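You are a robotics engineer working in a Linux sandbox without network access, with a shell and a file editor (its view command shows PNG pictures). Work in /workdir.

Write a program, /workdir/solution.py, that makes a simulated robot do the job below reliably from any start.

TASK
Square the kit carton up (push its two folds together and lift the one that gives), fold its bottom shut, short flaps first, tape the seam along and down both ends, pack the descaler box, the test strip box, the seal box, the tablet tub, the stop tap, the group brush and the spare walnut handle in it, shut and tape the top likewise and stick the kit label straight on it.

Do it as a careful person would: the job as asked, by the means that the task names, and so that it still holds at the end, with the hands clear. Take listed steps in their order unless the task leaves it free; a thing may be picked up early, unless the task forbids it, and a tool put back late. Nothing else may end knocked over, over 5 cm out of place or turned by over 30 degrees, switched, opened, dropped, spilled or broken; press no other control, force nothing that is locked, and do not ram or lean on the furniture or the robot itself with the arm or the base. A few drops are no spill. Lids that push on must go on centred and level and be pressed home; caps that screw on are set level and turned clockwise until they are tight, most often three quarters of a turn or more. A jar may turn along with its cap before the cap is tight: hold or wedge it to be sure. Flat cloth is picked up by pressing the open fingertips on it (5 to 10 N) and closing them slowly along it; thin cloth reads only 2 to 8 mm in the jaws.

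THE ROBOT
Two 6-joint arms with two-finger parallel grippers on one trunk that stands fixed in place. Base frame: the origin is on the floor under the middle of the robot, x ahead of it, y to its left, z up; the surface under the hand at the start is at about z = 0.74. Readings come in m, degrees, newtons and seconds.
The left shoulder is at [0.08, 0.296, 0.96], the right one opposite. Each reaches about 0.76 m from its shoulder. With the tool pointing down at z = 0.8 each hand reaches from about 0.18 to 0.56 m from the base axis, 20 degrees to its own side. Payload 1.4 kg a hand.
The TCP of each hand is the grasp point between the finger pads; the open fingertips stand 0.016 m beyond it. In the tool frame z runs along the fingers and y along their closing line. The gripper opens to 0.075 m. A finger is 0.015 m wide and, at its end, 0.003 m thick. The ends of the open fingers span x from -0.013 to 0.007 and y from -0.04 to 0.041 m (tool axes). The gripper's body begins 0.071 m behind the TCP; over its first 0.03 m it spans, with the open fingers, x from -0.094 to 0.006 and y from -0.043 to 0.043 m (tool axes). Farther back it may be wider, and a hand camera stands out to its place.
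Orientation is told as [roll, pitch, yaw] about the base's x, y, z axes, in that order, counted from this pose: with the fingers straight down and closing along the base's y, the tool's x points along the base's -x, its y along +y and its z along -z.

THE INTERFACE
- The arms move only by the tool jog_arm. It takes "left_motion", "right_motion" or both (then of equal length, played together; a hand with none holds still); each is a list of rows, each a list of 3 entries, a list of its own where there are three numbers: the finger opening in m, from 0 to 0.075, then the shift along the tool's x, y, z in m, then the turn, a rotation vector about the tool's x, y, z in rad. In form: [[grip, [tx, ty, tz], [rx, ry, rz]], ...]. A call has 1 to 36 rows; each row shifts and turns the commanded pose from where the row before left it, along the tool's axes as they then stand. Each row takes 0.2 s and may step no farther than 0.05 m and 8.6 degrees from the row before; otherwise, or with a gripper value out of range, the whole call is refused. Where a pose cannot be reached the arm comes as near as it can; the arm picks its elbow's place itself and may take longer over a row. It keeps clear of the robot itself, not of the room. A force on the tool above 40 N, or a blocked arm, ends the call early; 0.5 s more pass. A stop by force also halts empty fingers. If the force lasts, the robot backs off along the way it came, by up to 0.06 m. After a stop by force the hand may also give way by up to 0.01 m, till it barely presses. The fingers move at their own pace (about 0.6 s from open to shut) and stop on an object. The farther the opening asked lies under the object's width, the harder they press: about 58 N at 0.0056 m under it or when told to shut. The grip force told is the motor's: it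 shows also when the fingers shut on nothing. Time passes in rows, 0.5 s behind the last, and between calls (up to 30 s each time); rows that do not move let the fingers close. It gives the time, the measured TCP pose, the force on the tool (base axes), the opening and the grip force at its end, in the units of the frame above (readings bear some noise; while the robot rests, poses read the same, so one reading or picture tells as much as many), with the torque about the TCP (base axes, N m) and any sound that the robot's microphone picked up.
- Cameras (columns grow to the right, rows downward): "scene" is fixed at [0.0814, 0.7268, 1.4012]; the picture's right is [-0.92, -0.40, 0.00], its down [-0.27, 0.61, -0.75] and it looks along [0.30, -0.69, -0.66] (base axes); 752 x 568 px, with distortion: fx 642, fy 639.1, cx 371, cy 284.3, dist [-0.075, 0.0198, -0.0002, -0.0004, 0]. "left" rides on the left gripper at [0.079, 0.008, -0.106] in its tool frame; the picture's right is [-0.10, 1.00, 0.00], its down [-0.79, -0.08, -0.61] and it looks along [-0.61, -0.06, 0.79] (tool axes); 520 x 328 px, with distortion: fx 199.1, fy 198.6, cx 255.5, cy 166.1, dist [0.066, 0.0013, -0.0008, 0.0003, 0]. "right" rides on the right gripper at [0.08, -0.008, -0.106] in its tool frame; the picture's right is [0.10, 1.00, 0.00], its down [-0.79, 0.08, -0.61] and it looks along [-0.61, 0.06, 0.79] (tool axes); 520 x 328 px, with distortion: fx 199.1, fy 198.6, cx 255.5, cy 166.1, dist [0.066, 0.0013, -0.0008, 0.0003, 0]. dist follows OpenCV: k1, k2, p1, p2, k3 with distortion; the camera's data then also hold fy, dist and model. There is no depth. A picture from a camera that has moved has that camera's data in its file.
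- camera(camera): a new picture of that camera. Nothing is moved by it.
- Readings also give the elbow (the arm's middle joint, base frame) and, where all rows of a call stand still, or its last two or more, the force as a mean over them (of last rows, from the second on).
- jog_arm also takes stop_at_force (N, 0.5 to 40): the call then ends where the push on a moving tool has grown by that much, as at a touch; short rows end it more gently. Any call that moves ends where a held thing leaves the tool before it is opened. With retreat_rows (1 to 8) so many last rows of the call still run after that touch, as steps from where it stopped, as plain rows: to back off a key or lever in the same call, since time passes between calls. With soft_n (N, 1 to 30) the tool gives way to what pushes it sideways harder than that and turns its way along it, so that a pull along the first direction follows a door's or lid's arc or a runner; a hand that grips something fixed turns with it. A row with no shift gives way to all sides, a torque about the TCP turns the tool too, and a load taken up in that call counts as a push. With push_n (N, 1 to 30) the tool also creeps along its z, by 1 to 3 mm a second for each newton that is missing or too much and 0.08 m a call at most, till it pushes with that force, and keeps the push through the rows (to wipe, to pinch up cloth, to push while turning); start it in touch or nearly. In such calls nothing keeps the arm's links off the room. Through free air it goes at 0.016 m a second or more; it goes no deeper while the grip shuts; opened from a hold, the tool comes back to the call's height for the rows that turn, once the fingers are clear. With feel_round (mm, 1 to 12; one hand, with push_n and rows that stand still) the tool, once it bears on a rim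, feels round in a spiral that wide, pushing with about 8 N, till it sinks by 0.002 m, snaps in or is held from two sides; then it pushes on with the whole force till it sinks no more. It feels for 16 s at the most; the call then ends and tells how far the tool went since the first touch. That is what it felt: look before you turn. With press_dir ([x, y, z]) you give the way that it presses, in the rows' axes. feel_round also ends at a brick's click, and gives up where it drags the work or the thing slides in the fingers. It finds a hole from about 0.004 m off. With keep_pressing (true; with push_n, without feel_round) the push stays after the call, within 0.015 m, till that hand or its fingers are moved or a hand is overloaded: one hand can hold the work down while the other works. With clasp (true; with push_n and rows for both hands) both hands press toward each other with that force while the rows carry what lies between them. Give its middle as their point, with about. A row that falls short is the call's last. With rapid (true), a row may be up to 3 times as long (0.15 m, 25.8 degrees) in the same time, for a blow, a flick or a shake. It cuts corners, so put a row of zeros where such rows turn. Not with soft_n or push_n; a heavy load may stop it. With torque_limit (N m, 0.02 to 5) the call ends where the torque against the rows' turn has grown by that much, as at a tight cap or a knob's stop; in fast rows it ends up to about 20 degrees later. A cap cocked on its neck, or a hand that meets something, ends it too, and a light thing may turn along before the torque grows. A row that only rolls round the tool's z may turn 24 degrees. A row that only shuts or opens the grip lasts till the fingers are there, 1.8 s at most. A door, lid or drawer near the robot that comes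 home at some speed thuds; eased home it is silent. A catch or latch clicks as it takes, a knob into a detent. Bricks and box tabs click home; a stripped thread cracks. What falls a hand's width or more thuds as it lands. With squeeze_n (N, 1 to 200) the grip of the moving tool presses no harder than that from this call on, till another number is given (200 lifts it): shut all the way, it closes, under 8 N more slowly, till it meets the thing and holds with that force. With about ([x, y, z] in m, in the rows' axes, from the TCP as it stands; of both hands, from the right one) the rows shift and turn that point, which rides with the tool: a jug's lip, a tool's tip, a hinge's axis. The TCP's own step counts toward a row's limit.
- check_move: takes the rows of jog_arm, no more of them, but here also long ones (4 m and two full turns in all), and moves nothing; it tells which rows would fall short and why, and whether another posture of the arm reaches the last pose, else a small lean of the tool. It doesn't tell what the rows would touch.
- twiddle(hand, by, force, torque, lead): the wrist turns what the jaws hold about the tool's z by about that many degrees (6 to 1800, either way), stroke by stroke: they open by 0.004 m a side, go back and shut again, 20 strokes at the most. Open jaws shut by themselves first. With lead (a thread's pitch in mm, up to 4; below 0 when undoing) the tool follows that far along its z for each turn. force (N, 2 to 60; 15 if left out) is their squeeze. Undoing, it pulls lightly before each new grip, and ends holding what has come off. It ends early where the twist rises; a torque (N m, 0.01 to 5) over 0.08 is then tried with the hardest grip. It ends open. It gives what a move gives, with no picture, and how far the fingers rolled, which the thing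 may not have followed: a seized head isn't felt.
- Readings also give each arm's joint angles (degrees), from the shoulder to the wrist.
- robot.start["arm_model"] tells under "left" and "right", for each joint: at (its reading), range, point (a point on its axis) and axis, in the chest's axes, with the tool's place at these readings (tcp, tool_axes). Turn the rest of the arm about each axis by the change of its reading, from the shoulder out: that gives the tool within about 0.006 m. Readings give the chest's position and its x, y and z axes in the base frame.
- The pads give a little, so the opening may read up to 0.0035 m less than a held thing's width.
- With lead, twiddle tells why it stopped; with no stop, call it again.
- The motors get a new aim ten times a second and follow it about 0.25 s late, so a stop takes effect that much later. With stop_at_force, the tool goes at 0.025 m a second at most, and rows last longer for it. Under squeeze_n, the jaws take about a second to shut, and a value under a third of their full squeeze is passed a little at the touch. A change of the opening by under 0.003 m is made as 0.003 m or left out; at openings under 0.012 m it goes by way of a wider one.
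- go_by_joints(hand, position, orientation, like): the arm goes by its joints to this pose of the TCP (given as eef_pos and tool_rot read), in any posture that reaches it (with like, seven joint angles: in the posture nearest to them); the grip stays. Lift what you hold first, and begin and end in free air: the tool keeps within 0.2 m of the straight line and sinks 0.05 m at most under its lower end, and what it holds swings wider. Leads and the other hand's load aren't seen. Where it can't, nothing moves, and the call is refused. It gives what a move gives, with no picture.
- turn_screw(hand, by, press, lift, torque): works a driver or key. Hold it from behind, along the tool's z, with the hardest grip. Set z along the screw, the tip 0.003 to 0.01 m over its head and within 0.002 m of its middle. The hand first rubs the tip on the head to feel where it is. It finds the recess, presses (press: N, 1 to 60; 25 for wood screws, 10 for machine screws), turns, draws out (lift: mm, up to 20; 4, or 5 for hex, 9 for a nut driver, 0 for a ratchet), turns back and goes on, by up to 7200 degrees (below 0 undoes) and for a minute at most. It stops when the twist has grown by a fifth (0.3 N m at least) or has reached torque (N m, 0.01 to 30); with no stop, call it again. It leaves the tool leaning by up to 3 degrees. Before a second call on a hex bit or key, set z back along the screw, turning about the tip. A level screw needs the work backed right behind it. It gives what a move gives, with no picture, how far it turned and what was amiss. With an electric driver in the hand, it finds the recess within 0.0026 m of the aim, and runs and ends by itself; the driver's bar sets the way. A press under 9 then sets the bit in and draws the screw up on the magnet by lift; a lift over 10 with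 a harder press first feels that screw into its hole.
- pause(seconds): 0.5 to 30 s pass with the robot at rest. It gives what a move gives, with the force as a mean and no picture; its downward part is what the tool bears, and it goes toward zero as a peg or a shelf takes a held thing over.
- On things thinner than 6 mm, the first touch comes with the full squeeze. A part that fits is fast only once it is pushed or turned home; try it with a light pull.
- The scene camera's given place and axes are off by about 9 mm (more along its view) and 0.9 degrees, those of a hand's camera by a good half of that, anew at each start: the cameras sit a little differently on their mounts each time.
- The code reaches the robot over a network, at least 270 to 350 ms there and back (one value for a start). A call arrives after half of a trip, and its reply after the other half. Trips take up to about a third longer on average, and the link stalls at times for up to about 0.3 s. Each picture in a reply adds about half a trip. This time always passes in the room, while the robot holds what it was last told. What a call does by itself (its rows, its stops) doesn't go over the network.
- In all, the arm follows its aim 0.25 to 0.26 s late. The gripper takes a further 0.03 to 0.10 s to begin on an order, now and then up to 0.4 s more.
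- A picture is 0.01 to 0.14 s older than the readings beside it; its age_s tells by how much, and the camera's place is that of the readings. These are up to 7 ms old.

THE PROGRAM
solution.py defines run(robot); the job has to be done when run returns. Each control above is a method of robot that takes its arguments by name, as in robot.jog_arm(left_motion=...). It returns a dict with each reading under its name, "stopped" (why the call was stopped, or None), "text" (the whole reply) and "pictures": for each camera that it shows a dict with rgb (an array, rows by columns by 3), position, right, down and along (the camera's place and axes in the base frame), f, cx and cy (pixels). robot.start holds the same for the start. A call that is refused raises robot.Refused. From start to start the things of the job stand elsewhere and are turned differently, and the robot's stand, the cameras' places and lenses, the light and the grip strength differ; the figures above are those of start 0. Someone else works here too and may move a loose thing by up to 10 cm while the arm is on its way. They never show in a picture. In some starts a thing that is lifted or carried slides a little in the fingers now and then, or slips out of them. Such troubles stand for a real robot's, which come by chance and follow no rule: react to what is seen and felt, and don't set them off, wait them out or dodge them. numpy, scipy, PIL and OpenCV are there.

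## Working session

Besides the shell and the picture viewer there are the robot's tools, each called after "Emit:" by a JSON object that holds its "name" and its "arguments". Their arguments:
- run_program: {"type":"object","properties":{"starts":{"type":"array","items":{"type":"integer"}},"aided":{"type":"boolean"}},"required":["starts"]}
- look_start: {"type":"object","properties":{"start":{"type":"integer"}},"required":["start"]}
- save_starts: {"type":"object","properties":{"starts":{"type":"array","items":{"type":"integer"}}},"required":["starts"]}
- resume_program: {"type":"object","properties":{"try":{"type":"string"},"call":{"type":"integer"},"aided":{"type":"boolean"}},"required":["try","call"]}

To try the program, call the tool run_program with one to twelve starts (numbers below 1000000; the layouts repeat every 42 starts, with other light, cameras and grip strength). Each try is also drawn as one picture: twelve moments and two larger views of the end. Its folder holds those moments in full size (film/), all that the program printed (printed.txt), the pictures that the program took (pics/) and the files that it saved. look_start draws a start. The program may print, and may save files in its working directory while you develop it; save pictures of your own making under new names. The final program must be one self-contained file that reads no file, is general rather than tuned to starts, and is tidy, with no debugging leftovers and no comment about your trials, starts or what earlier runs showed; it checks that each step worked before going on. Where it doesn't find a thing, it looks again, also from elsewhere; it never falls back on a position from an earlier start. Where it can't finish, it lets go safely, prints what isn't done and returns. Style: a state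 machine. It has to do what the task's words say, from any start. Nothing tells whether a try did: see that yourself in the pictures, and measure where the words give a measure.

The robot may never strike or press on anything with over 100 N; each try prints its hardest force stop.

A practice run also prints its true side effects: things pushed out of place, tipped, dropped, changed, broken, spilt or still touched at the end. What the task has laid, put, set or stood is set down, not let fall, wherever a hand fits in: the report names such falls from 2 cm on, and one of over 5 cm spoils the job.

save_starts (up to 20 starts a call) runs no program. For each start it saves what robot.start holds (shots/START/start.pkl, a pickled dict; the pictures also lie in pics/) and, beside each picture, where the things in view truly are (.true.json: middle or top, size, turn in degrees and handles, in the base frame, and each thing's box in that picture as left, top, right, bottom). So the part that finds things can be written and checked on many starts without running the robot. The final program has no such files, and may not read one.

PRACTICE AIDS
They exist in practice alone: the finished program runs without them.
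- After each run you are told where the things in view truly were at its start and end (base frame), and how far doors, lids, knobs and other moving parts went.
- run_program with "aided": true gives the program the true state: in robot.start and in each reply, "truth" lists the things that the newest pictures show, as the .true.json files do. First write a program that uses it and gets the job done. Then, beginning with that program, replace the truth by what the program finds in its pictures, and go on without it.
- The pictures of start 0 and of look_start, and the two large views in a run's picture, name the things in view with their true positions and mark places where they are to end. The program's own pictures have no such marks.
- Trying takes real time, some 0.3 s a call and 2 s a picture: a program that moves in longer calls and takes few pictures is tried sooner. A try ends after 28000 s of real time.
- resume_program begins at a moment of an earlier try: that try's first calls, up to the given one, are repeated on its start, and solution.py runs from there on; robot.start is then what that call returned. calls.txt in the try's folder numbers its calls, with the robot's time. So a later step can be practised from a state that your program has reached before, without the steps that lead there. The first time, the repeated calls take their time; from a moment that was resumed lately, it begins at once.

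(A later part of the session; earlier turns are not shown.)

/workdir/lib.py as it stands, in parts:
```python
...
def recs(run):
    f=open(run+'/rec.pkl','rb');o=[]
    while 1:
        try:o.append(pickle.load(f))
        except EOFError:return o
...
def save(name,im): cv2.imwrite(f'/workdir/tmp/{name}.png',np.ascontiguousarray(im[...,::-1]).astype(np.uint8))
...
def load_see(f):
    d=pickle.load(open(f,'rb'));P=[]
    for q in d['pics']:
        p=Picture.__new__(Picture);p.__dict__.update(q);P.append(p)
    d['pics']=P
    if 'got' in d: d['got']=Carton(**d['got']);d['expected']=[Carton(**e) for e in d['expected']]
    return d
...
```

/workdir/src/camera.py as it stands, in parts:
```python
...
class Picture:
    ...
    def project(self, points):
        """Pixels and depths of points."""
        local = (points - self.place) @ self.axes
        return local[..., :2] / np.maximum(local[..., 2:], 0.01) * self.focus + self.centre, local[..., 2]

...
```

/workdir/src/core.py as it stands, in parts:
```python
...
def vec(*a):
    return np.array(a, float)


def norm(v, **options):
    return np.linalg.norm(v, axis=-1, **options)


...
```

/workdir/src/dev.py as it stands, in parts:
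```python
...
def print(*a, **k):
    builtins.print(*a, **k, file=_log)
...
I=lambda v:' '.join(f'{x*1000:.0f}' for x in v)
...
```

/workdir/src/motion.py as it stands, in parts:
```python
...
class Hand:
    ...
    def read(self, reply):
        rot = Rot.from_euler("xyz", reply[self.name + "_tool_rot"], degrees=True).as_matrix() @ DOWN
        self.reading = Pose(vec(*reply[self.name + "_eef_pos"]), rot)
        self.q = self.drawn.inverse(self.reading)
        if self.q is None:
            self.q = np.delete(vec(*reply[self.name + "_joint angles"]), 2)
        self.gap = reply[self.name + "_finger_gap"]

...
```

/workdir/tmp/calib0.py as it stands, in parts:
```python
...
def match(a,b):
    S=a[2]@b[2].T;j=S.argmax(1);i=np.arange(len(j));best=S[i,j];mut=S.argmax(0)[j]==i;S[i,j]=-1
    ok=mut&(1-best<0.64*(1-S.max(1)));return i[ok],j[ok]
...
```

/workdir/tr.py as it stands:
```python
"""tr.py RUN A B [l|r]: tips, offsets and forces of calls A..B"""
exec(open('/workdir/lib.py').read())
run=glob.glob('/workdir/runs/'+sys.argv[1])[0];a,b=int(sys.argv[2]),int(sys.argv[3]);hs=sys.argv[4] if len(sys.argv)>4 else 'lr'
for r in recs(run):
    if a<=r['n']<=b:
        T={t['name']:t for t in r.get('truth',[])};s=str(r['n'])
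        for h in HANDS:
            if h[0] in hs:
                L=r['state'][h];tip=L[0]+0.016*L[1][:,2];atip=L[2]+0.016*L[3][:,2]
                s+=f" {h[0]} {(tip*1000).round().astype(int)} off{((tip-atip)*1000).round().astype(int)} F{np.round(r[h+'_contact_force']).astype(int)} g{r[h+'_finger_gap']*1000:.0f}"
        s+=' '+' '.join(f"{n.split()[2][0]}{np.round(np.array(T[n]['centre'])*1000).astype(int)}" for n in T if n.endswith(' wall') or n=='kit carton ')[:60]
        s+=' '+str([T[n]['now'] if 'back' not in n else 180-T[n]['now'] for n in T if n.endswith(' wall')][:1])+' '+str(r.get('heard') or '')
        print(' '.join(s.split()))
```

```bash
cd /workdir; python3 tr.py 089_start55 416 419 r | cut -c1-100; python3 tr.py 089_start61 686 689 l | cut -c1-100; python3 tr.py 089_start61 112 115 r | cut -c1-100; for s in 42 54; do grep -E 'brush|inside' runs/089_start$s/log.txt | cut -c1-150; done; cat > tmp/slips.py <<'E'
exec(open('/workdir/lib.py').read())
for run in sorted(glob.glob('/workdir/runs/08[3-9]_start*')):
    try: R=recs(run)
    except Exception: continue
    T={};held={}
    for k,r in enumerate(R):
        now={t['name']:t for t in r.get('truth',[])}
        if r.get('stopped') and 'left the tool' in r['stopped'] and (k==0 or R[k-1].get('time_s')!=r['time_s']):
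            h='left' if '(left' in r['stopped'] else 'right'
            p0=R[k-1]['state'][h][0];p1=r['state'][h][0]
            c=[(norm(vec(*t.get('handles',[t['centre']])[0])-p0),n) for n,t in T.items() if 'carton' not in n and 'label' not in n]
            d,n=min(c)
            after=next((t for q in R[k:k+40] for t in q.get('truth',[]) if t['name']==n),None)
            print(run[-12:],r['n'],r['stopped'][11:18],n[-10:],'gap',round(R[k-1][h+'_finger_gap']*1000),'from',I(p0) if 0 else p0.round(2),'stop',p1.round(2),'landed',after and (after.get('handles',[after['centre']])[0],after['tilt']),r.get('heard') or '')
        T.update(now)
E
python3 tmp/slips.py
```

```text
416 r [ 428 -597 755] off[-2 0 -5] F[-2 1 -6] g22 l[337 41 876] b[487 55 876] [89.0]
417 r [ 428 -599 791] off[ 0 0 -2] F[ 3 -3 -5] g22 l[337 41 876] b[487 55 876] [89.0]
418 r [ 629 -462 930] off[ -42 -324 -137] F[0 0 0] g0 r[548 -80 876] l[337 41 876] [89.0]
419 r [ 630 -462 932] off[0 0 0] F[-1 -1 0] g0 r[548 -80 876] l[337 41 876] [89.0]
686 l [275 438 770] off[-1 -1 0] F[ 0 -1 -2] g51 l[372 122 792] r[ 371 -122 792] [88.7]
687 l [275 438 803] off[-2 -1 0] F[ 2 0 -3] g51 l[372 122 792] r[ 371 -122 792] [88.7]
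688 l [394 387 855] off[ 45 385 -115] F[-2 -1 0] g31 l[372 122 792] r[ 371 -122 792] [88.7]
689 l [394 387 855] off[0 0 1] F[-1 0 0] g13 l[372 122 792] r[ 371 -122 792] [88.7]
112 r [ 378 -412 760] off[-3 1 0] F[ 0 -1 -5] g22 r[ 410 -210 745] b[ 410 -175 752] [2.0]
113 r [ 373 -413 792] off[-2 1 -1] F[ 1 1 -4] g22 r[ 410 -210 745] b[ 410 -175 752] [2.0]
114 r [ 399 -497 804] off[19 92 12] F[0 0 0] g0 r[ 410 -210 745] b[ 410 -175 752] [2.0]
115 r [ 400 -496 805] off[0 0 0] F[0 0 0] g0 r[ 410 -210 745] b[ 410 -175 752] [2.0]
129 take roup brush l at[0.49 0.31] el70 w13 lean0 tilt0
132 conf roup brush True q0.80 v1.0 -2,0,0
608 inside scaler box ('3 -45 24', -2, 0) 
626 inside  strip box ('1 58 17', 0, 3) 
648 inside nut handle ('1 25 20', 0, 2) 
648 take roup brush l at[0.35 0.5 ] el100 w13 lean1 tilt0
651 conf roup brush True q0.89 v1.0 -1,0,0
671 inside roup brush ('-15 -10 22', 0, 0) 
690 inside seal box ('0 55 44', -2, 9) 
709 inside tablet tub ('-3 -42 61', 14, 0) 
730 inside stop tap ('0 49 76', 0, 9) 
161 take roup brush l at[0.6  0.25] el67 w13 lean-28 tilt0
164 conf roup brush True q0.92 v0.8 5,0,1
178 spot roup brush True q0.56 v2.0 5,-1,0
178 take roup brush l at[0.62 0.19] el66 w13 lean-36 tilt0
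181 conf roup brush True q0.93 v0.9 4,-1,2
601 inside scaler box ('6 -46 24', -2, 0) 
619 inside  strip box ('1 61 17', 0, 3) 
658 inside nut handle ('-3 21 20', 0, 2) 
658 take roup brush l at[0.35 0.5 ] el104 w13 lean1 tilt0
661 conf roup brush True q0.87 v1.0 -0,0,0
674 inside roup brush ('-13 -11 22', 0, 0) 
697 inside seal box ('-5 54 44', -2, 9) 
717 inside tablet tub ('4 -45 61', -74, 0) 
734 inside stop tap ('-1 47 76', 0, 9) 
s/083_start0 925 row 2 ( tablet tub gap 40 from [ 0.4  -0.15  0.82] stop [ 0.4  -0.16  0.82] landed ([0.336, -0.07, 0.801], 0) 
s/083_start0 930 row 2 ( tablet tub gap 33 from [ 0.4  -0.16  0.82] stop [ 0.41 -0.16  0.82] landed ([0.336, -0.07, 0.801], 0) 
s/083_start1 448 row 2 ( roup brush gap 32 from [ 0.39 -0.09  0.9 ] stop [ 0.4  -0.09  0.9 ] landed ([0.257, 0.347, 0.755], 0) 
s/083_start1 864 row 2 ( tablet tub gap 34 from [ 0.4  -0.14  0.82] stop [ 0.4  -0.14  0.82] landed ([0.334, -0.052, 0.801], 0) 
s/083_start2 331 row 2 ( stop tap gap 33 from [0.28 0.1  0.91] stop [0.28 0.1  0.91] landed ([0.26, 0.426, 0.758], 0) 
s/083_start3 401 row 2 (  strip box gap 33 from [ 0.36 -0.11  0.9 ] stop [ 0.36 -0.11  0.9 ] landed ([0.264, 0.241, 0.751], 0) 
s/083_start3 944 row 2 ( tablet tub gap 34 from [ 0.4  -0.16  0.82] stop [ 0.4  -0.16  0.82] landed ([0.34, -0.07, 0.801], 0) 
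s/083_start6 364 row 2 ( seal box gap 60 from [0.29 0.06 0.9 ] stop [0.29 0.06 0.9 ] landed ([0.324, 0.439, 0.753], 0) 
s/083_start6 370 row 2 ( seal box gap 32 from [0.29 0.07 0.9 ] stop [0.28 0.07 0.91] landed ([0.324, 0.439, 0.753], 0) 
s/083_start8 1096 row 2 ( roup brush gap 34 from [0.27 0.09 0.91] stop [0.26 0.1  0.91] landed ([0.246, 0.26, 0.755], 0) 
s/083_start8 1137 row 2 ( roup brush gap 34 from [0.25 0.07 0.91] stop [0.25 0.07 0.91] landed ([0.246, 0.26, 0.755], 0) 
s/083_start9 786 row 2 ( tablet tub gap 60 from [ 0.4  -0.15  0.82] stop [ 0.4  -0.15  0.82] landed ([0.341, -0.072, 0.801], 0) 
/085_start10 444 row 2 ( roup brush gap 33 from [0.27 0.09 0.9 ] stop [0.27 0.1  0.91] landed ([0.24, 0.317, 0.755], 0) 
/085_start10 860 row 2 ( tablet tub gap 34 from [ 0.4  -0.16  0.82] stop [ 0.4  -0.16  0.82] landed ([0.339, -0.074, 0.801], 0) 
/085_start11 457 row 2 ( tablet tub gap 32 from [ 0.39 -0.08  0.9 ] stop [ 0.39 -0.08  0.9 ] landed ([0.592, 0.332, 0.759], 0) 
/085_start16 215 row 3 ( scaler box gap 48 from [0.19 0.18 0.78] stop [0.2  0.18 0.81] landed ([0.2, 0.179, 0.757], 0) 
s/085_start4 348 row 2 ( roup brush gap 33 from [0.27 0.08 0.91] stop [0.27 0.09 0.91] landed ([0.361, 0.442, 0.755], 0) 
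/085_start44 341 row 2 ( stop tap gap 42 from [0.28 0.1  0.9 ] stop [0.27 0.1  0.91] landed ([0.26, 0.426, 0.758], 0) 
/085_start44 346 row 2 ( nut handle gap 33 from [ 0.38 -0.08  0.9 ] stop [ 0.39 -0.09  0.9 ] landed ([0.517, 0.331, 0.754], 0) 
/085_start44 827 row 2 ( tablet tub gap 35 from [ 0.4  -0.15  0.82] stop [ 0.41 -0.16  0.82] landed ([0.336, -0.057, 0.801], 0) 
/085_start44 902 row 4 ( e tape gun gap 22 from [ 0.42 -0.6   0.81] stop [ 0.53 -0.58  0.86] landed ([0.443, -0.654, 0.769], 0) 
/085_start45 375 row 2 ( roup brush gap 33 from [0.25 0.08 0.91] stop [0.25 0.09 0.91] landed ([0.269, 0.275, 0.755], 0) 
/085_start45 416 row 2 ( leaflet gap 33 from [ 0.4  -0.09  0.9 ] stop [ 0.4  -0.09  0.9 ] landed None 
/085_start45 875 row 2 ( tablet tub gap 32 from [ 0.4  -0.15  0.82] stop [ 0.41 -0.16  0.82] landed ([0.327, -0.077, 0.801], 0) 
s/085_start5 378 row 2 ( roup brush gap 33 from [0.25 0.08 0.91] stop [0.25 0.09 0.91] landed ([0.262, 0.348, 0.755], 0) 
s/085_start7 345 row 2 ( scaler box gap 33 from [0.24 0.11 0.91] stop [0.24 0.12 0.91] landed ([0.246, 0.322, 0.757], 0) 
s/085_start7 939 row 2 ( tablet tub gap 32 from [0.27 0.01 0.82] stop [0.27 0.01 0.82] landed ([0.338, -0.068, 0.801], 0) 
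s/085_start8 205 row 5 ( roup brush gap 18 from [0.53 0.13 0.8 ] stop [0.52 0.2  0.8 ] landed ([0.482, 0.18, 0.75], 90) 
s/085_start8 452 row 2 ( tablet tub gap 34 from [0.27 0.09 0.91] stop [0.27 0.09 0.91] landed ([0.246, 0.292, 0.76], 0) 
s/085_start8 493 row 2 ( tablet tub gap 34 from [0.26 0.06 0.91] stop [0.25 0.07 0.91] landed ([0.246, 0.292, 0.76], 0) 
s/085_start8 537 row 2 ( tablet tub gap 33 from [0.26 0.06 0.91] stop [0.25 0.06 0.91] landed ([0.246, 0.292, 0.76], 0) 
/087_start12 241 row 5 ( nut handle gap 31 from [0.61 0.1  0.76] stop [0.61 0.1  0.78] landed ([0.617, 0.091, 0.754], 60) 
/087_start12 242 row 3 ( nut handle gap 20 from [0.61 0.1  0.78] stop [0.6  0.12 0.79] landed ([0.618, 0.091, 0.754], 60) 
/087_start12 269 row 6 ( nut handle gap 29 from [0.6  0.12 0.8 ] stop [0.61 0.23 0.81] landed ([0.631, 0.181, 0.754], 120) 
/087_start12 426 row 2 ( seal box gap 42 from [0.24 0.09 0.9 ] stop [0.24 0.1  0.9 ] landed ([0.246, 0.379, 0.753], 0) 
/087_start12 431 row 2 ( seal box gap 33 from [0.24 0.1  0.91] stop [0.24 0.1  0.91] landed ([0.246, 0.379, 0.753], 0) 
/087_start12 751 row 3 ( tablet tub gap 50 from [0.28 0.47 0.79] stop [0.28 0.47 0.82] landed ([0.267, 0.441, 0.76], 0) 
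/087_start12 847 row 2 ( tablet tub gap 42 from [0.27 0.08 0.82] stop [0.27 0.09 0.82] landed ([0.344, 0.005, 0.801], 0) 
/087_start12 852 row 2 (  strip box gap 33 from [ 0.41 -0.07  0.82] stop [ 0.42 -0.08  0.82] landed None 
/087_start12 1002 row 34  e tape gun gap 22 from [0.32 0.08 1.05] stop [ 0.42 -0.54  0.82] landed ([0.481, -0.569, 0.769], 0) 
/087_start13 585 row 1 ( scaler box gap 46 from [0.35 0.54 0.82] stop [0.36 0.54 0.83] landed ([0.348, 0.541, 0.757], 0) 
/087_start13 777 row 3 ( stop tap gap 24 from [0.45 0.56 0.77] stop [0.46 0.56 0.81] landed ([0.457, 0.56, 0.758], 0) 
/087_start13 805 row 15  stop tap gap 24 from [0.46 0.56 0.81] stop [0.52 0.1  0.99] landed ([0.598, 0.127, 0.752], 90) thud
/087_start16 195 row 3 ( stop tap gap 24 from [0.3  0.17 0.77] stop [0.31 0.17 0.81] landed ([0.31, 0.159, 0.758], 0) 
/087_start16 438 row 1 ( stop tap gap 35 from [0.25 0.1  0.91] stop [0.25 0.1  0.91] landed ([0.247, 0.351, 0.758], 0) 
/087_start16 440 row 2 ( stop tap gap 34 from [0.25 0.1  0.91] stop [0.25 0.11 0.91] landed ([0.247, 0.351, 0.758], 0) 
/087_start16 800 row 4 ( e tape gun gap 22 from [ 0.39 -0.6   0.81] stop [ 0.48 -0.57  0.85] landed ([0.421, -0.638, 0.769], 0) 
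/087_start16 1133 row 2 (  strip box gap 60 from [ 0.42 -0.07  0.82] stop [ 0.42 -0.07  0.81] landed None 
/087_start16 1139 row 2 (  strip box gap 32 from [ 0.42 -0.08  0.81] stop [ 0.43 -0.08  0.82] landed None 
/087_start16 1283 row 5 ( e tape gun gap 22 from [ 0.51 -0.54  0.85] stop [ 0.39 -0.6   0.82] landed ([0.447, -0.658, 0.77], 1) 
/087_start19 327 row 2 ( nut handle gap 42 from [0.26 0.08 0.9 ] stop [0.26 0.09 0.9 ] landed ([0.257, 0.326, 0.754], 0) 
/087_start19 757 row 2 ( tablet tub gap 32 from [ 0.42 -0.08  0.82] stop [ 0.42 -0.08  0.82] landed ([0.352, 0.01, 0.801], 0) 
/087_start46 193 row 5 ( stop tap gap 39 from [ 0.67 -0.06  0.77] stop [ 0.67 -0.06  0.79] landed ([0.695, -0.057, 0.758], 0) 
s/088_start1 370 row 2 ( nut handle gap 32 from [0.28 0.09 0.91] stop [0.27 0.09 0.91] landed ([0.26, 0.366, 0.754], 0) 
s/088_start1 800 row 2 (  strip box gap 60 from [ 0.45 -0.07  0.82] stop [ 0.45 -0.08  0.81] landed None 
s/088_start1 806 row 2 ( tablet tub gap 32 from [0.31 0.09 0.82] stop [0.3  0.09 0.82] landed ([0.381, 0.005, 0.801], 0) 
/088_start10 359 row 2 ( tablet tub gap 40 from [ 0.39 -0.09  0.9 ] stop [ 0.39 -0.09  0.9 ] landed ([0.258, 0.234, 0.759], 0) 
/088_start10 364 row 2 ( tablet tub gap 33 from [0.27 0.09 0.91] stop [0.27 0.09 0.91] landed ([0.258, 0.234, 0.759], 0) 
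/088_start11 362 row 2 (  strip box gap 33 from [0.26 0.1  0.91] stop [0.26 0.1  0.91] landed ([0.307, 0.469, 0.751], 0) 
/088_start11 777 row 2 ( tablet tub gap 60 from [0.31 0.08 0.82] stop [0.31 0.08 0.82] landed ([0.376, 0.0, 0.801], 0) 
/088_start14 388 row 2 ( roup brush gap 34 from [0.3  0.1  0.91] stop [0.3  0.11 0.91] landed ([0.256, 0.364, 0.755], 0) 
/088_start14 793 row 27  tablet tub gap 44 from [0.35 0.12 0.92] stop [0.36 0.05 0.86] landed ([0.441, -0.034, 0.801], 0) 
/088_start14 816 row 2 ( tablet tub gap 35 from [0.34 0.07 0.86] stop [0.33 0.08 0.86] landed ([0.417, -0.013, 0.801], 0) 
/088_start17 369 row 2 (  strip box gap 43 from [ 0.38 -0.09  0.9 ] stop [ 0.38 -0.09  0.9 ] landed ([0.266, 0.242, 0.751], 0) 
/088_start17 374 row 2 (  strip box gap 33 from [ 0.38 -0.09  0.91] stop [ 0.39 -0.1   0.9 ] landed ([0.266, 0.242, 0.751], 0) 
/088_start17 841 row 2 ( tablet tub gap 35 from [0.32 0.09 0.82] stop [0.31 0.09 0.82] landed ([0.387, 0.011, 0.801], 0) 
s/088_start2 362 row 2 ( nut handle gap 32 from [0.28 0.1  0.91] stop [0.27 0.1  0.91] landed ([0.261, 0.307, 0.754], 0) 
s/088_start2 788 row 2 ( scaler box gap 33 from [0.32 0.08 0.82] stop [0.31 0.08 0.82] landed None 
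s/088_start3 403 row 2 (  strip box gap 33 from [0.25 0.08 0.91] stop [0.25 0.09 0.91] landed ([0.262, 0.248, 0.751], 0) 
s/088_start3 934 row 2 ( tablet tub gap 33 from [ 0.4  -0.14  0.82] stop [ 0.41 -0.14  0.82] landed ([0.333, -0.048, 0.801], 0) 
/088_start46 114 row 3 ( e tape gun gap 22 from [ 0.53 -0.47  0.77] stop [ 0.54 -0.48  0.83] landed ([0.502, -0.491, 0.769], 0) 
/088_start46 367 row 2 ( roup brush gap 35 from [0.27 0.09 0.91] stop [0.27 0.09 0.91] landed ([0.367, 0.44, 0.755], 0) 
/088_start46 786 row 2 ( tablet tub gap 42 from [ 0.42 -0.07  0.82] stop [ 0.42 -0.07  0.82] landed ([0.355, 0.011, 0.801], 0) 
/088_start46 791 row 2 ( tablet tub gap 33 from [0.29 0.09 0.82] stop [0.29 0.1  0.82] landed ([0.355, 0.011, 0.801], 0) 
/088_start46 944 row 2 ( e tape gun gap 22 from [ 0.47 -0.57  0.82] stop [ 0.43 -0.6   0.82] landed ([0.418, -0.625, 0.772], 5) 
/088_start48 338 row 2 ( seal box gap 33 from [0.27 0.06 0.91] stop [0.27 0.07 0.91] landed ([0.325, 0.442, 0.753], 0) 
s/088_start5 370 row 2 ( stop tap gap 43 from [ 0.36 -0.1   0.9 ] stop [ 0.37 -0.1   0.9 ] landed ([0.261, 0.228, 0.758], 0) 
s/088_start5 375 row 2 ( stop tap gap 33 from [0.26 0.08 0.91] stop [0.26 0.09 0.91] landed ([0.261, 0.228, 0.758], 0) 
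s/088_start5 755 row 2 (  strip box gap 43 from [ 0.41 -0.08  0.81] stop [ 0.41 -0.08  0.82] landed None 
s/088_start5 760 row 2 (  strip box gap 34 from [ 0.41 -0.08  0.82] stop [ 0.41 -0.08  0.82] landed None 
s/088_start8 373 row 2 ( tablet tub gap 33 from [0.28 0.1  0.91] stop [0.28 0.1  0.91] landed ([0.232, 0.291, 0.76], 0) 
s/088_start8 788 row 2 ( tablet tub gap 40 from [ 0.44 -0.08  0.81] stop [ 0.44 -0.08  0.81] landed ([0.372, 0.005, 0.801], 0) 
s/088_start8 793 row 2 ( tablet tub gap 33 from [0.3  0.09 0.82] stop [0.3  0.09 0.82] landed ([0.372, 0.005, 0.801], 0) 
/089_start14 840 row 2 ( tablet tub gap 34 from [0.34 0.08 0.82] stop [0.34 0.09 0.82] landed ([0.411, 0.003, 0.801], 0) 
/089_start42 356 row 2 ( leaflet gap 60 from [ 0.38 -0.08  0.9 ] stop [ 0.38 -0.08  0.9 ] landed None 
/089_start42 362 row 2 ( seal box gap 34 from [0.28 0.11 0.91] stop [0.28 0.11 0.91] landed ([0.244, 0.302, 0.753], 0) 
/089_start42 778 row 2 ( tablet tub gap 33 from [ 0.38 -0.16  0.82] stop [ 0.39 -0.16  0.82] landed ([0.319, -0.066, 0.801], 0) 
/089_start49 346 row 2 ( scaler box gap 34 from [0.26 0.1  0.91] stop [0.26 0.1  0.91] landed ([0.247, 0.32, 0.757], 0) 
/089_start51 350 row 2 ( roup brush gap 32 from [ 0.34 -0.1   0.9 ] stop [ 0.35 -0.1   0.91] landed ([0.582, 0.213, 0.755], 0) 
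/089_start51 759 row 2 ( tablet tub gap 34 from [0.24 0.01 0.82] stop [0.24 0.01 0.83] landed ([0.315, -0.069, 0.801], 0) 
/089_start54 370 row 2 ( seal box gap 32 from [0.27 0.1  0.91] stop [0.27 0.1  0.91] landed ([0.23, 0.396, 0.753], 0) 
/089_start54 781 row 2 ( tablet tub gap 33 from [0.24 0.01 0.82] stop [0.24 0.01 0.82] landed ([0.316, -0.081, 0.801], 0) 
/089_start55 331 row 2 ( nut handle gap 42 from [ 0.4  -0.09  0.9 ] stop [ 0.4  -0.09  0.9 ] landed ([0.531, 0.382, 0.754], 0) 
/089_start55 336 row 2 ( nut handle gap 33 from [ 0.4  -0.09  0.9 ] stop [ 0.4 -0.1  0.9] landed ([0.531, 0.382, 0.754], 0) 
/089_start55 418 row 12  e tape gun gap 22 from [ 0.43 -0.6   0.81] stop [ 0.62 -0.47  0.94] landed ([0.733, -0.589, 0.769], 0) 
/089_start56 898 row 2 ( tablet tub gap 32 from [0.34 0.08 0.82] stop [0.33 0.09 0.82] landed ([0.405, 0.005, 0.801], 0) 
/089_start58 390 row 2 ( stop tap gap 60 from [0.27 0.09 0.9 ] stop [0.27 0.09 0.9 ] landed ([0.247, 0.35, 0.758], 0) 
/089_start58 396 row 2 ( stop tap gap 34 from [0.27 0.09 0.91] stop [0.27 0.09 0.91] landed ([0.247, 0.35, 0.758], 0) 
/089_start58 902 row 2 ( tablet tub gap 33 from [ 0.38 -0.15  0.82] stop [ 0.39 -0.16  0.82] landed ([0.313, -0.069, 0.801], 0) 
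/089_start60 322 row 2 ( nut handle gap 32 from [0.27 0.1  0.91] stop [0.27 0.1  0.91] landed ([0.261, 0.363, 0.754], 0) 
/089_start60 709 row 2 ( tablet tub gap 42 from [ 0.38 -0.16  0.82] stop [ 0.38 -0.16  0.82] landed ([0.321, -0.07, 0.801], 0) 
/089_start60 714 row 2 ( tablet tub gap 33 from [ 0.38 -0.16  0.82] stop [ 0.38 -0.17  0.82] landed ([0.32, -0.069, 0.801], 0) 
/089_start61 114 row 3 ( e tape gun gap 22 from [ 0.37 -0.41  0.81] stop [ 0.39 -0.5   0.82] landed ([0.36, -0.461, 0.769], 0) 
/089_start61 352 row 2 ( nut handle gap 34 from [0.27 0.11 0.91] stop [0.27 0.11 0.91] landed ([0.258, 0.327, 0.754], 0) 
/089_start61 688 row 5 ( tablet tub gap 51 from [0.27 0.44 0.82] stop [0.39 0.39 0.87] landed ([0.392, 0.518, 0.759], 180) 
/089_start88 330 row 2 ( roup brush gap 33 from [0.27 0.1  0.91] stop [0.27 0.1  0.91] landed ([0.366, 0.441, 0.755], 0) 
/089_start88 755 row 2 ( tablet tub gap 33 from [0.27 0.01 0.82] stop [0.27 0.01 0.82] landed ([0.335, -0.066, 0.801], 0) 
/089_start90 341 row 2 ( e tape gun gap 32 from [ 0.4  -0.17  0.9 ] stop [ 0.4  -0.17  0.9 ] landed ([0.421, -0.6, 0.769], 0) 
```

```bash
cd /workdir; cat src/things.py | sed -n 1,260p
```

```text
# ---------------------------------------------------------------- finding things in pictures

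# Tones of the materials as log red/green, log blue/green and log green, less those of the table.
TONES = {"table": [(0, 0, 0), (-0.02, -0.01, -0.6), (0.1, 0.03, 0.1)],
         "green": [(-0.3, -0.26, -0.3), (-0.5, -0.36, -0.9), (-0.15, -0.17, -0.2)],
         "blue": [(-0.1, 0.62, -0.5), (-0.12, 0.48, -0.9)],
         "yellow": [(0.5, -0.95, 0), (0.5, -0.85, -0.7)],
         "orange": [(0.95, -0.53, -0.4), (0.97, -0.55, -1.1)],
         "cardboard": [(0.56, -0.22, -0.3), (0.54, -0.25, -1.1)],
         "brass": [(0.48, -0.52, -0.5), (0.25, -0.55, -0.7)],
         "tape": [(0.73, -0.5, -0.45)],
         "red": [(1.3, 0.02, -0.8)],
         "walnut": [(0.88, -0.16, -1.0)],
         "black": [(0.3, 0.1, -1.2), (0.25, 0.05, -2.0)],
         "white": [(0.35, 0.12, 0.35), (0.34, 0.05, 0.05)],
         "grey": [(0.33, 0.05, -0.45)]}
MATERIALS = list(TONES) + ["hidden"]
TONE_WEIGHTS = np.float32([1, 1, 0.3])


def tones(picture):
    logs = np.log(cv2.GaussianBlur(picture.rgb.astype(np.float32), (0, 0), 0.7) + 8)
    return np.dstack([logs[..., 0] - logs[..., 1], logs[..., 2] - logs[..., 1], logs[..., 1]])


def grid(xs, ys, height=0.0):
    return np.stack(np.broadcast_arrays(xs[:, None], ys[None], TABLE + height), -1)


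def table_tone(pictures):
    """The table's tone in the pictures of one camera."""
    points = grid(np.arange(0.3, 0.62, 0.01), np.arange(-0.5, 0.5, 0.01))
    seen = np.vstack([picture.sample(tones(picture), points)[picture.sample(1 - picture.hidden, points) > 0]
                      for picture in pictures])
    green = seen[(seen[:, 0] - 0.5 * seen[:, 1] < -0.05) & (seen[:, 1] < 0.1) & (seen[:, 2] > 3.8)]
    return np.median(green, 0) if len(green) > 50 else vec(-0.34, -0.15, 5.05)


def classify(picture, table):
    """Gives each pixel the number of its material."""
    picture.hidden |= picture.facing([grown(part, 0.006) for part in STAND[:2]])
    own = (tones(picture) - np.float32(table)) * TONE_WEIGHTS
    known = np.float32(sum(TONES.values(), [])) * TONE_WEIGHTS
    numbers = np.repeat(np.arange(len(TONES)), [len(some) for some in TONES.values()])
    picture.labels = np.uint8(numbers[(own @ known.T - (known ** 2).sum(1) / 2).argmax(-1)])
    picture.labels[picture.hidden > 0] = MATERIALS.index("hidden")


def showing(picture, *materials):
    return np.isin(picture.labels, [MATERIALS.index(name) for name in materials])


def evidence(picture, materials, others=-0.3):
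    """How much each pixel speaks for a thing of these materials. Print on it and its blurred rim count as its own,
    and so does what shows through the carton's opening."""
    own = cv2.morphologyEx(np.uint8(showing(picture, *materials)), cv2.MORPH_CLOSE, np.ones((5, 5), np.uint8))
    if "cardboard" in materials:
        _, patches, sizes, _ = cv2.connectedComponentsWithStats(1 - (own | picture.hidden))
        own |= (patches > 0) & (sizes[patches, cv2.CC_STAT_AREA] < 0.02 * own.size) & ~showing(picture, "table", "white", "grey")
    rim = (cv2.dilate(own, np.ones((3, 3), np.uint8)) > 0) & (others > -0.5)
    worth = np.select([picture.hidden > 0, own > 0, showing(picture, "table"), rim], [0, 1, -1, 1], others)
    return cv2.GaussianBlur(np.float32(worth * picture.trust), (0, 0), 1.0)


def slab(x0, x1, half, z0, z1):
    return np.array([[x, y, z] for x in (x0, x1) for y in (-half, half) for z in (z0, z1)])


def disc(x, y, radius, z0, z1):
    return np.array([vec(x, y, z) + radius * heading(a) for a in range(0, 360, 20) for z in (z0, z1)])


class Window:
    """The part of a picture round some convex parts, enlarged, with what each pixel is worth."""

    def __init__(self, picture, parts, worth):
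        self.picture = picture
        pixels, depths = picture.project(np.vstack(parts))
        margin = 0.03 * picture.focus[0] / max(depths.min(), 0.05)
        self.corner = np.maximum(pixels.min(0) - margin, 0)
        extent = np.maximum(np.minimum(pixels.max(0) + margin, picture.rgb.shape[1::-1]) - self.corner, 1)
        self.zoom = np.clip(300 / extent.max(), 1, 4)
        cut = lambda image: cv2.warpAffine(image, self.zoom * np.c_[np.eye(2), -self.corner], (extent * self.zoom).astype(int))
        self.shown = cut(np.float32((picture.hidden == 0) * picture.trust)) * (depths.min() > 0.03)
        self.seen = float(np.vdot(self.cover(parts), self.shown))
        whole = cv2.contourArea(cv2.convexHull(np.float32(pixels))) * self.zoom ** 2
        self.share = min(1.0, self.seen / max(min(whole, sum(map(cv2.contourArea, self.outlines(parts))) / 256), 1))
        self.worth = cut(worth(picture)) if self.seen > 100 else None

    def outlines(self, parts):
        return [cv2.convexHull(np.clip((self.picture.project(part)[0] - self.corner) * self.zoom * 16, -1e5, 1e5).astype(np.int32))
                for part in parts]

    def cover(self, parts):
        mask = np.zeros(self.shown.shape, np.float32)
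        for outline in self.outlines(parts):
            cv2.fillConvexPoly(mask, outline, 1, cv2.LINE_8, 4)
        return mask


@dataclass
class Fit:
    """Fitted values, how many pixels speak for them, their share of the outline, and how many whole views there are."""
    values: np.ndarray
    support: float = 0.0
    agreement: float = 0.0
    views: float = 0.0


def fit_outline(parts_of, values, steps, pictures, materials, others=-0.3):
    """Changes the values, in ever smaller steps, till the outline of parts_of(values) lies on the materials."""
    values, steps = vec(*values), vec(*steps)
    windows = [Window(picture, parts_of(values), lambda picture: evidence(picture, materials, others)) for picture in pictures]
    windows = sorted((window for window in windows if window.worth is not None),
                     key=lambda window: -window.seen * window.share / window.zoom ** 2)[:6]
    if not windows:
        return Fit(values)

    def score(values):
        parts = parts_of(values)
        return sum(float(np.vdot(window.cover(parts), window.worth)) / window.zoom ** 2 for window in windows)

    best = score(values)
    for size in (1, 0.5, 0.25, 0.12):
        for _ in range(8):
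            before = best
            for step in np.diag(steps * size)[steps > 0]:
                for sign in (1, -1):
                    other = score(values + sign * step)
                    if other > best:
                        best, values = other, values + sign * step
                        break
            if best == before:
                break
    seen = [float(np.vdot(window.cover(parts_of(values)), window.shown)) for window in windows]
    area = sum(max(now, window.seen) / window.zoom ** 2 for now, window in zip(seen, windows))
    return Fit(values, best, best / area, sum(window.share for window in windows))


@dataclass(eq=False)
class Thing:
    """A rigid thing, known by the outline of its convex parts in their materials. Its axes stand on the table.
    It is gripped across its y, at `hold` (x and the fingertips' height), where it is `width` wide;
    the line of the jaws may slope by up to `tilt`."""
    name: str
    materials: list
    parts: list
    size: tuple
    others: float = -0.3
    least: float = 0.33
    yaws: range = range(0, 360, 15)
    offset: np.ndarray = 0.0
    leaning: float = 0.0
    hold: tuple = (0.0, 0.005)
    width: float = 0.0
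    tilt: float = 0.0
    squeeze: float = 10.0
    weight: float = 0.4
    balls: np.ndarray = None
    at: np.ndarray = None
    yaw: float = 0.0
    misses: int = 0

    def placed(self, values):
        return [on_table(values) + part @ turn(Z, values[2]).T for part in self.parts]

    def block(self):
        middle, axes, half = block(self.at + turn(Z, self.yaw) @ (self.offset + np.zeros(3)), self.yaw, self.size)
        return middle, axes @ turn(X, -self.leaning), half

    def guesses(self, pictures, near, within, allowed):
        """The likeliest places and turns: where the parts' tops show their materials, with something else round them."""
        cell = 0.004 if self.size[0] < 0.2 else 0.008
        half = int(np.abs(np.vstack(self.parts)[:, :2]).max() * 1.42 / cell) + 5
        xs, ys = (np.arange(-within - half * cell, within + half * cell, cell) + middle for middle in near[:2])
        images = [evidence(picture, self.materials, -1.0) for picture in pictures]
        maps = []
        for part in self.parts:
            points = grid(xs, ys, np.median(part[:, 2]) if self.size[2] < 0.1 else 0.0)
            views = np.array([picture.sample(image, points) * (unit(picture.place - points)[..., 2] > 0.5)
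                              for picture, image in zip(pictures, images)])
            maps.append(np.float32(views.sum(0) / (np.abs(views).sum(0) + 0.3)))
        found, barred = [], ~allowed(grid(xs[half:-half], ys[half:-half]))
        for yaw in self.yaws:
            feet = np.zeros((len(self.parts), 2 * half + 1, 2 * half + 1), np.uint8)
            for foot, part in zip(feet, self.parts):
                outline = ((part @ turn(Z, yaw).T)[:, 1::-1] / cell + half) * 16
                cv2.fillConvexPoly(foot, cv2.convexHull(outline.astype(np.int32)), 1, cv2.LINE_8, 4)
            ring = cv2.dilate(feet.max(0), np.ones((9, 9), np.uint8)) - cv2.dilate(feet.max(0), np.ones((3, 3), np.uint8))
            match = sum(cv2.matchTemplate(seen, np.float32(foot / feet.sum() - ring / ring.sum() / len(maps)), cv2.TM_CCORR)
                        for seen, foot in zip(maps, feet))
            match[barred] = -9
            i, j = np.unravel_index(match.argmax(), match.shape)
            found.append((match[i, j], xs[i + half], ys[j + half], yaw))
        found.sort(reverse=True)
        return [found[0][1:]] + [guess[1:] for guess in found if abs(wrap(guess[3] - found[0][3])) > 60][:1]

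    def fit(self, pictures, guess):
        steps = (0.004, 0.004, min(6.0, 0.5 / self.size[0]) * (len(self.yaws) > 1))
        return fit_outline(self.placed, guess, steps, pictures, self.materials, self.others)

    def find(self, pictures, near, within, allowed):
        """Looks for the thing round a place; tells whether it was seen."""
        fits = [self.fit(pictures, guess) for guess in self.guesses(pictures, near, within, allowed)]
        fit = max(fits, key=lambda fit: fit.agreement * min(fit.views, 1))
        if fit.agreement * min(fit.views / 0.6, 1) < self.least or fit.views < 0.4 or not allowed(on_table(fit.values)):
            return False
        self.at, self.yaw = on_table(fit.values), wrap(fit.values[2])
        return True

    def confirm(self, pictures):
        """Whether close pictures show the thing about where it is known to be; if so, the place is made exact."""
        fit = self.fit(pictures, vec(*self.at[:2], self.yaw))
        at, yaw = on_table(fit.values), fit.values[2]
        if fit.agreement < 0.45 or fit.views < 0.2 or norm(at - self.at) > 0.012 or abs(yaw - self.yaw) > 12:
            return False
        self.at, self.yaw = at, yaw
        return True


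def box_thing(name, material, length, width, height):
    return Thing(name, [material], [slab(-length / 2, length / 2, width / 2, 0, height)], (length, width, height),
                 others=-0.1, yaws=range(0, 180, 15), hold=(0.0, height - 0.018), width=width, tilt=bearing((width, height - 0.006)), squeeze=8.0)


def kit_items():
    return [box_thing("descaler box", "green", 0.095, 0.048, 0.034),
            box_thing("test strip box", "orange", 0.075, 0.034, 0.022),
            box_thing("seal box", "yellow", 0.06, 0.05, 0.026),
            Thing("tablet tub", ["blue"], [disc(0, 0, 0.026, 0.03, 0.039)], (0.052, 0.052, 0.039),
                  others=-0.6, yaws=range(1), hold=(0.0, 0.018), width=0.052),
            Thing("stop tap", ["brass", "red"], [slab(-0.026, 0.026, 0.0105, 0, 0.021), slab(-0.019, 0.019, 0.005, 0.03, 0.036)],
                  (0.052, 0.024, 0.036), others=0.0, yaws=range(0, 180, 15), width=0.022, tilt=18.0, squeeze=20.0, weight=1.0),
            Thing("group brush", ["black"], [slab(-0.0635, 0.04, 0.006, 0.001, 0.012), slab(0.04, 0.0635, 0.009, 0, 0.026)],
                  (0.127, 0.022, 0.03), others=0.6, hold=(0.01, 0.003), width=0.013, tilt=28.0, squeeze=20.0),
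            Thing("spare walnut handle", ["walnut"], [slab(-0.0575, 0.01, 0.013, 0.002, 0.026), slab(0.01, 0.042, 0.009, 0.005, 0.023),
                                                      slab(0.042, 0.0575, 0.004, 0.01, 0.018)],
                  (0.115, 0.032, 0.028), others=0.6, hold=(-0.008, 0.005), width=0.03, tilt=43.0, squeeze=20.0)]


def tools():
    facing = range(-135, -44, 9)
    leaflet = np.vstack([slab(-0.21, 0.21, 0.096, 0, 0), slab(-0.21, 0.21, 0, 0.265, 0.265) + 0.07 * Y])
    gun_balls = np.array([[x, 0, 0.029, 0.018] for x in (-0.05, -0.02, 0.01, 0.04)]
                         + [[x, y, 0.029, 0.032] for x, y in ((0.075, 0.005), (0.19, -0.018), (0.228, -0.024))]
                         + [[0.135 + 0.03 * cos(a), 0.027 + 0.03 * sin(a), 0.029, 0.032] for a in range(0, 360, 60)])
    return [Thing("tape gun", ["blue"], [slab(-0.06, 0.06, 0.011, 0.014, 0.044), disc(0.135, 0.027, 0.037, 0.05, 0.055)],
                  (0.307, 0.125, 0.058), others=-0.6, offset=vec(0.094, 0.018, 0),
                  hold=(0.04, 0.008), width=0.022, squeeze=200.0, weight=4.0, balls=gun_balls),
            Thing("label", ["white"], [slab(-0.038, 0.038, 0.057, 0.075, 0.075)], (0.12, 0.148, 0.075),
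                  others=-0.8, least=0.55, yaws=facing, offset=0.012 * Y),
            Thing("leaflet", ["white", "grey"], [leaflet], (0.42, 0.17, 0.36), others=0.0, yaws=facing, leaning=25.0)]


def table_edges(pictures):
    """The table's near right and far left corner."""
    xs, ys = np.arange(0.05, 0.9, 0.005), np.arange(-0.5, 0.9, 0.005)
    seen = sum(picture.sample(np.float32(showing(picture, "table")), grid(xs, ys)) for picture in pictures) > 1.5
    near, left = xs[np.argmax(seen.sum(1) > 30)], ys[::-1][np.argmax(seen.sum(0)[::-1] > 25)]
    return vec(near, left - 1.29), vec(near + 0.68, left)
```

```bash
cd /workdir; ls runs/089_start61/spot_*; python3 - <<'E'
exec(open('/workdir/lib.py').read())
ims=[]
for n in (694,708):
    f=f'/workdir/runs/089_start61/spot_{n}.pkl'
    if os.path.exists(f):
        d=load_see(f)
        for p in d['pics']:
            uv=p.project(vec(0.392,0.518,0.76)[None])[0][0].astype(int);print(n,p.name,uv)
            x,y=np.clip(uv-60,0,np.array(p.rgb.shape[1::-1])-120)
            ims.append(cv2.resize(np.hstack([p.rgb[y:y+120,x:x+120]]),None,fx=3,fy=3,interpolation=cv2.INTER_CUBIC))
save('e',np.hstack(ims))
E
```

```text
runs/089_start61/spot_121.pkl
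runs/089_start61/spot_708.pkl
runs/089_start61/spot_721.pkl
runs/089_start61/spot_728.pkl
708 left [305 161]
708 scene [270 131]
```

View /workdir/tmp/e.png

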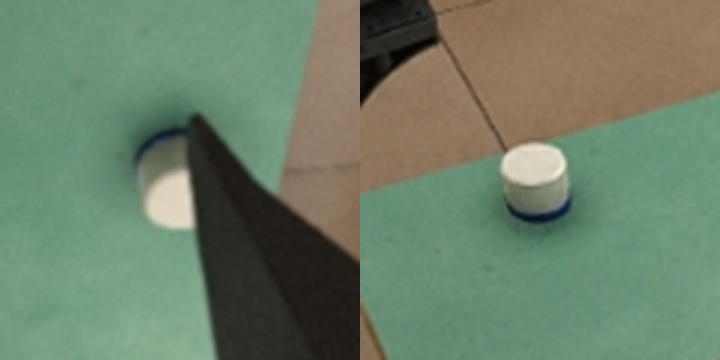

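```bash
cd /workdir; cat > tmp/tt.py <<'E'
exec(open('/workdir/lib.py').read())
run,a,b,name=sys.argv[1],int(sys.argv[2]),int(sys.argv[3]),sys.argv[4];h=sys.argv[5] if len(sys.argv)>5 else 'left'
last=None
for r in recs('/workdir/runs/'+run):
    if a<=r['n']<=b:
        t=next((t for t in r.get('truth',[]) if t['name']==name),None);L=r['state'][h]
        k=t and ((vec(*t['centre'])*1000).round().astype(int).tolist(),t['yaw'],t['tilt'])
        s=f"{(L[0]*1000).round().astype(int)} off{((L[0]-L[2])*1000).round().astype(int)} g{r[h+'_finger_gap']*1000:.0f} {k} {r.get('heard') or ''} {(r['stopped'] or '')[:50]}"
        if s!=last: print(r['n'],s)
        last=s
E
python3 tmp/tt.py 089_start42 652 672 'group brush'; python3 tmp/tt.py 089_start54 662 676 'group brush'; python3 tmp/tt.py 089_start88 600 660 'group brush' | tail -22
```

```text
652 [358 499 805] off[-2 -2  1] g34 ([351, 501, 755], 0.0, 0)  
653 [357 499 803] off[-3 -2 -1] g34 ([351, 501, 755], 0.0, 0)  
654 [361 502 804] off[ 1  1 -1] g34 ([351, 501, 755], 0.0, 0)  
655 [361 502 803] off[ 1  1 -1] g34 ([351, 501, 755], 0.0, 0)  
656 [361 503 760] off[1 2 1] g34 ([351, 501, 755], 0.0, 0)  
657 [359 502 758] off[ 0  1 -1] g18 ([351, 502, 755], 0.0, 0)  
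658 [360 502 771] off[ 0  1 -1] g18 ([352, 502, 767], 0.0, 0)  
659 [361 502 804] off[1 1 0] g18 ([352, 502, 800], 0.0, 0)  
660 [361   8 974] off[-4  1  0] g18 ([360, 21, 970], -89.0, 9)  
661 [363   8 977] off[-2  1  3] g18 ([362, 19, 973], -89.0, 10)  
662 [365   8 974] off[0 1 1] g18 ([363, 19, 971], -89.0, 9)  
663 [363   3 805] off[ 3 -2 -3] g18 ([365, 16, 803], -89.0, 2)  
664 [360   5 803] off[ 1  0 -4] g18 ([362, 18, 802], -89.0, 2)  
665 [360   5 804] off[ 0  0 -4] g18 ([362, 18, 802], -89.0, 2)  
666 [358   5 805] off[-1  0 -2] g18 ([360, 18, 802], -89.0, 1)  
667 [360   4 795] off[ 0  0 16] g18 ([361, 17, 795], -89.0, 1)  
668 [359   4 794] off[-1 -1 27] g18 ([361, 17, 794], -89.0, 1)  
669 [359   5 797] off[-1  0  7] g27 ([362, 17, 762], -89.0, 0)  
670 [359   5 810] off[-1  0  2] g27 ([362, 17, 762], -89.0, 0)  
671 [363   9 978] off[-2  2  4] g27 ([362, 17, 762], -89.0, 0)  
672 [244 306 839] off[-1  0  0] g72 ([362, 17, 762], -89.0, 0)  
662 [347 508 803] off[ 0  1 -1] g35 ([348, 496, 755], 90.0, 0)  
663 [348 506 803] off[ 1  0 -1] g35 ([348, 496, 755], 90.0, 0)  
664 [348 506 759] off[0 0 0] g35 ([348, 496, 755], 90.0, 0)  
665 [347 506 757] off[-1 -1 -2] g18 ([347, 496, 756], 90.0, 0)  
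666 [348 507 771] off[0 0 0] g18 ([347, 496, 770], 90.0, 0)  
667 [346 505 804] off[-1 -2 -1] g18 ([346, 495, 802], 90.0, 0)  
668 [369   4 972] off[ 0  0 -1] g18 ([369, 14, 970], -89.0, 10)  
669 [365   2 807] off[1 1 0] g18 ([365, 12, 806], -88.0, 1)  
670 [364   3 795] off[ 0  1 15] g18 ([365, 12, 795], -88.0, 2)  
671 [367   2 794] off[ 3  0 27] g18 ([368, 12, 794], -88.0, 3)  
672 [364   3 797] off[0 1 7] g27 ([365, 12, 762], -88.0, 0)  
673 [364   3 805] off[ 0  1 -2] g27 ([365, 12, 762], -88.0, 0)  
674 [370   4 974] off[1 0 0] g27 ([365, 12, 762], -88.0, 0)  
675 [231 395 837] off[ 1 -1 -2] g72 ([365, 12, 762], -88.0, 0)  
637 [428  -1 843] off[ 1  0 -1] g49 ([381, -12, 762], 90.0, 0)  
638 [427   0 844] off[0 1 0] g49 ([381, -12, 762], 90.0, 0)  
639 [428   1 815] off[ 0  2 -1] g49 ([381, -12, 762], 90.0, 0)  
640 [427  -1 807] off[0 0 2] g49 ([381, -12, 762], 90.0, 0)  
641 [427  -2 805] off[-1 -1  1] g58 ([381, -12, 762], 90.0, 0)  
642 [426  -2 844] off[-1  0 -1] g58 ([381, -12, 762], 90.0, 0)  
643 [405   0 981] off[-1 -2  1] g58 ([381, -12, 762], 90.0, 0)  
644 [613 327 847] off[-2  0  0] g74 ([381, -12, 762], 90.0, 0)  
647 [618 326 816] off[-3  0 -2] g74 ([381, -12, 762], 90.0, 0)  
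648 [620 328 818] off[0 1 0] g74 ([381, -12, 762], 90.0, 0)  
649 [622 326 797] off[0 2 1] g74 ([381, -12, 762], 90.0, 0)  
650 [620 323 792] off[-1  0 -4] g74 ([381, -12, 762], 90.0, 0)  
651 [622 323 794] off[ 0 -1 -2] g74 ([381, -12, 762], 90.0, 0)  
652 [622 323 795] off[ 1  0 -1] g74 ([381, -12, 762], 90.0, 0)  
653 [625 321 779] off[2 0 5] g74 ([381, -12, 762], 90.0, 0)  
654 [625 322 776] off[1 1 2] g51 ([381, -12, 762], 90.0, 0)  
655 [625 321 790] off[1 0 5] g51 ([381, -12, 762], 90.0, 0)  
656 [621 326 820] off[ 1 -1  2] g51 ([381, -12, 762], 90.0, 0)  
657 [322 479 818] off[-1  0  0] g51 ([381, -12, 762], 90.0, 0)  
658 [318 484 783] off[-2 -1  0] g51 ([381, -12, 762], 90.0, 0)  
659 [318 485 780] off[-2  0  6] g51 ([381, -12, 762], 90.0, 0)  
660 [318 485 780] off[-2  0  4] g68 ([381, -12, 762], 90.0, 0)  
```

```bash
cd /workdir; cat > tmp/ins.py <<'E'
import re,glob,sys,numpy as np,collections
D=collections.defaultdict(list)
for f in sorted(sum((glob.glob(f'/workdir/runs/{r}_start*/log.txt') for r in sys.argv[1:]),[])):
    L=open(f).read().split('\n')
    for k,l in enumerate(L):
        m=re.match(r"(\d+) inside (.{10}) \('(-?\d+) (-?\d+) (-?\d+)', (-?\d+), (\d+)\)",l)
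        if m:
            g=re.search(r'let go .*off\[\s*(-?\d+)\s+(-?\d+)\s+(-?\d+)',L[k-1])
            D[m.group(2)].append([int(x) for x in m.groups()[2:]]+[int(g.group(3)) if g else 0])
for n,v in D.items():
    v=np.array(v);print(n,'u',v[:,0].min(),v[:,0].max(),'| w',sorted(v[:,1].tolist()),'| z',v[:,2].min(),v[:,2].max(),'tilt',v[:,4].max(),'up',sorted(v[:,5].tolist())[-6:], 'yaw',sorted(v[:,3].tolist())[::len(v)-1])
E
python3 tmp/ins.py 088 089
```

```text
scaler box u -1 13 | w [-52, -50, -49, -49, -48, -48, -48, -47, -47, -47, -47, -46, -46, -45, -45, -45, -45, -45, -45, -45, -43, -42, -39] | z 24 24 tilt 0 up [5, 5, 8, 9, 12, 15] yaw [-2, 1]
 strip box u -3 4 | w [55, 55, 57, 57, 57, 58, 58, 58, 59, 60, 60, 60, 60, 60, 61, 61, 61, 61, 62, 62, 62, 62, 64] | z 16 18 tilt 3 up [0, 0, 4, 5, 6, 8] yaw [-1, 2]
nut handle u -16 11 | w [19, 20, 20, 21, 21, 22, 22, 22, 22, 22, 24, 24, 25, 25, 25, 25, 25, 26, 27, 27, 28, 28, 30] | z 20 20 tilt 179 up [10, 10, 10, 10, 12, 12] yaw [-2, 1]
roup brush u -17 15 | w [-12, -11, -10, -9, -8, -8, -7, -7, -7, -6, -6, -5, -5, -5, -4, -4, -4, -4, -3, -3, -2, -2, -1] | z 22 22 tilt 0 up [27, 27, 27, 29, 30, 31] yaw [-2, 5]
tablet tub u -3 4 | w [-47, -45, -44, -42, -42, -42, -42, -42, -42, -42, -42, -41, -41, -41, -40, -40, -40, -40, -40, -40, -40, -39] | z 59 61 tilt 3 up [0, 0, 0, 0, 0, 6] yaw [-89, 87]
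```

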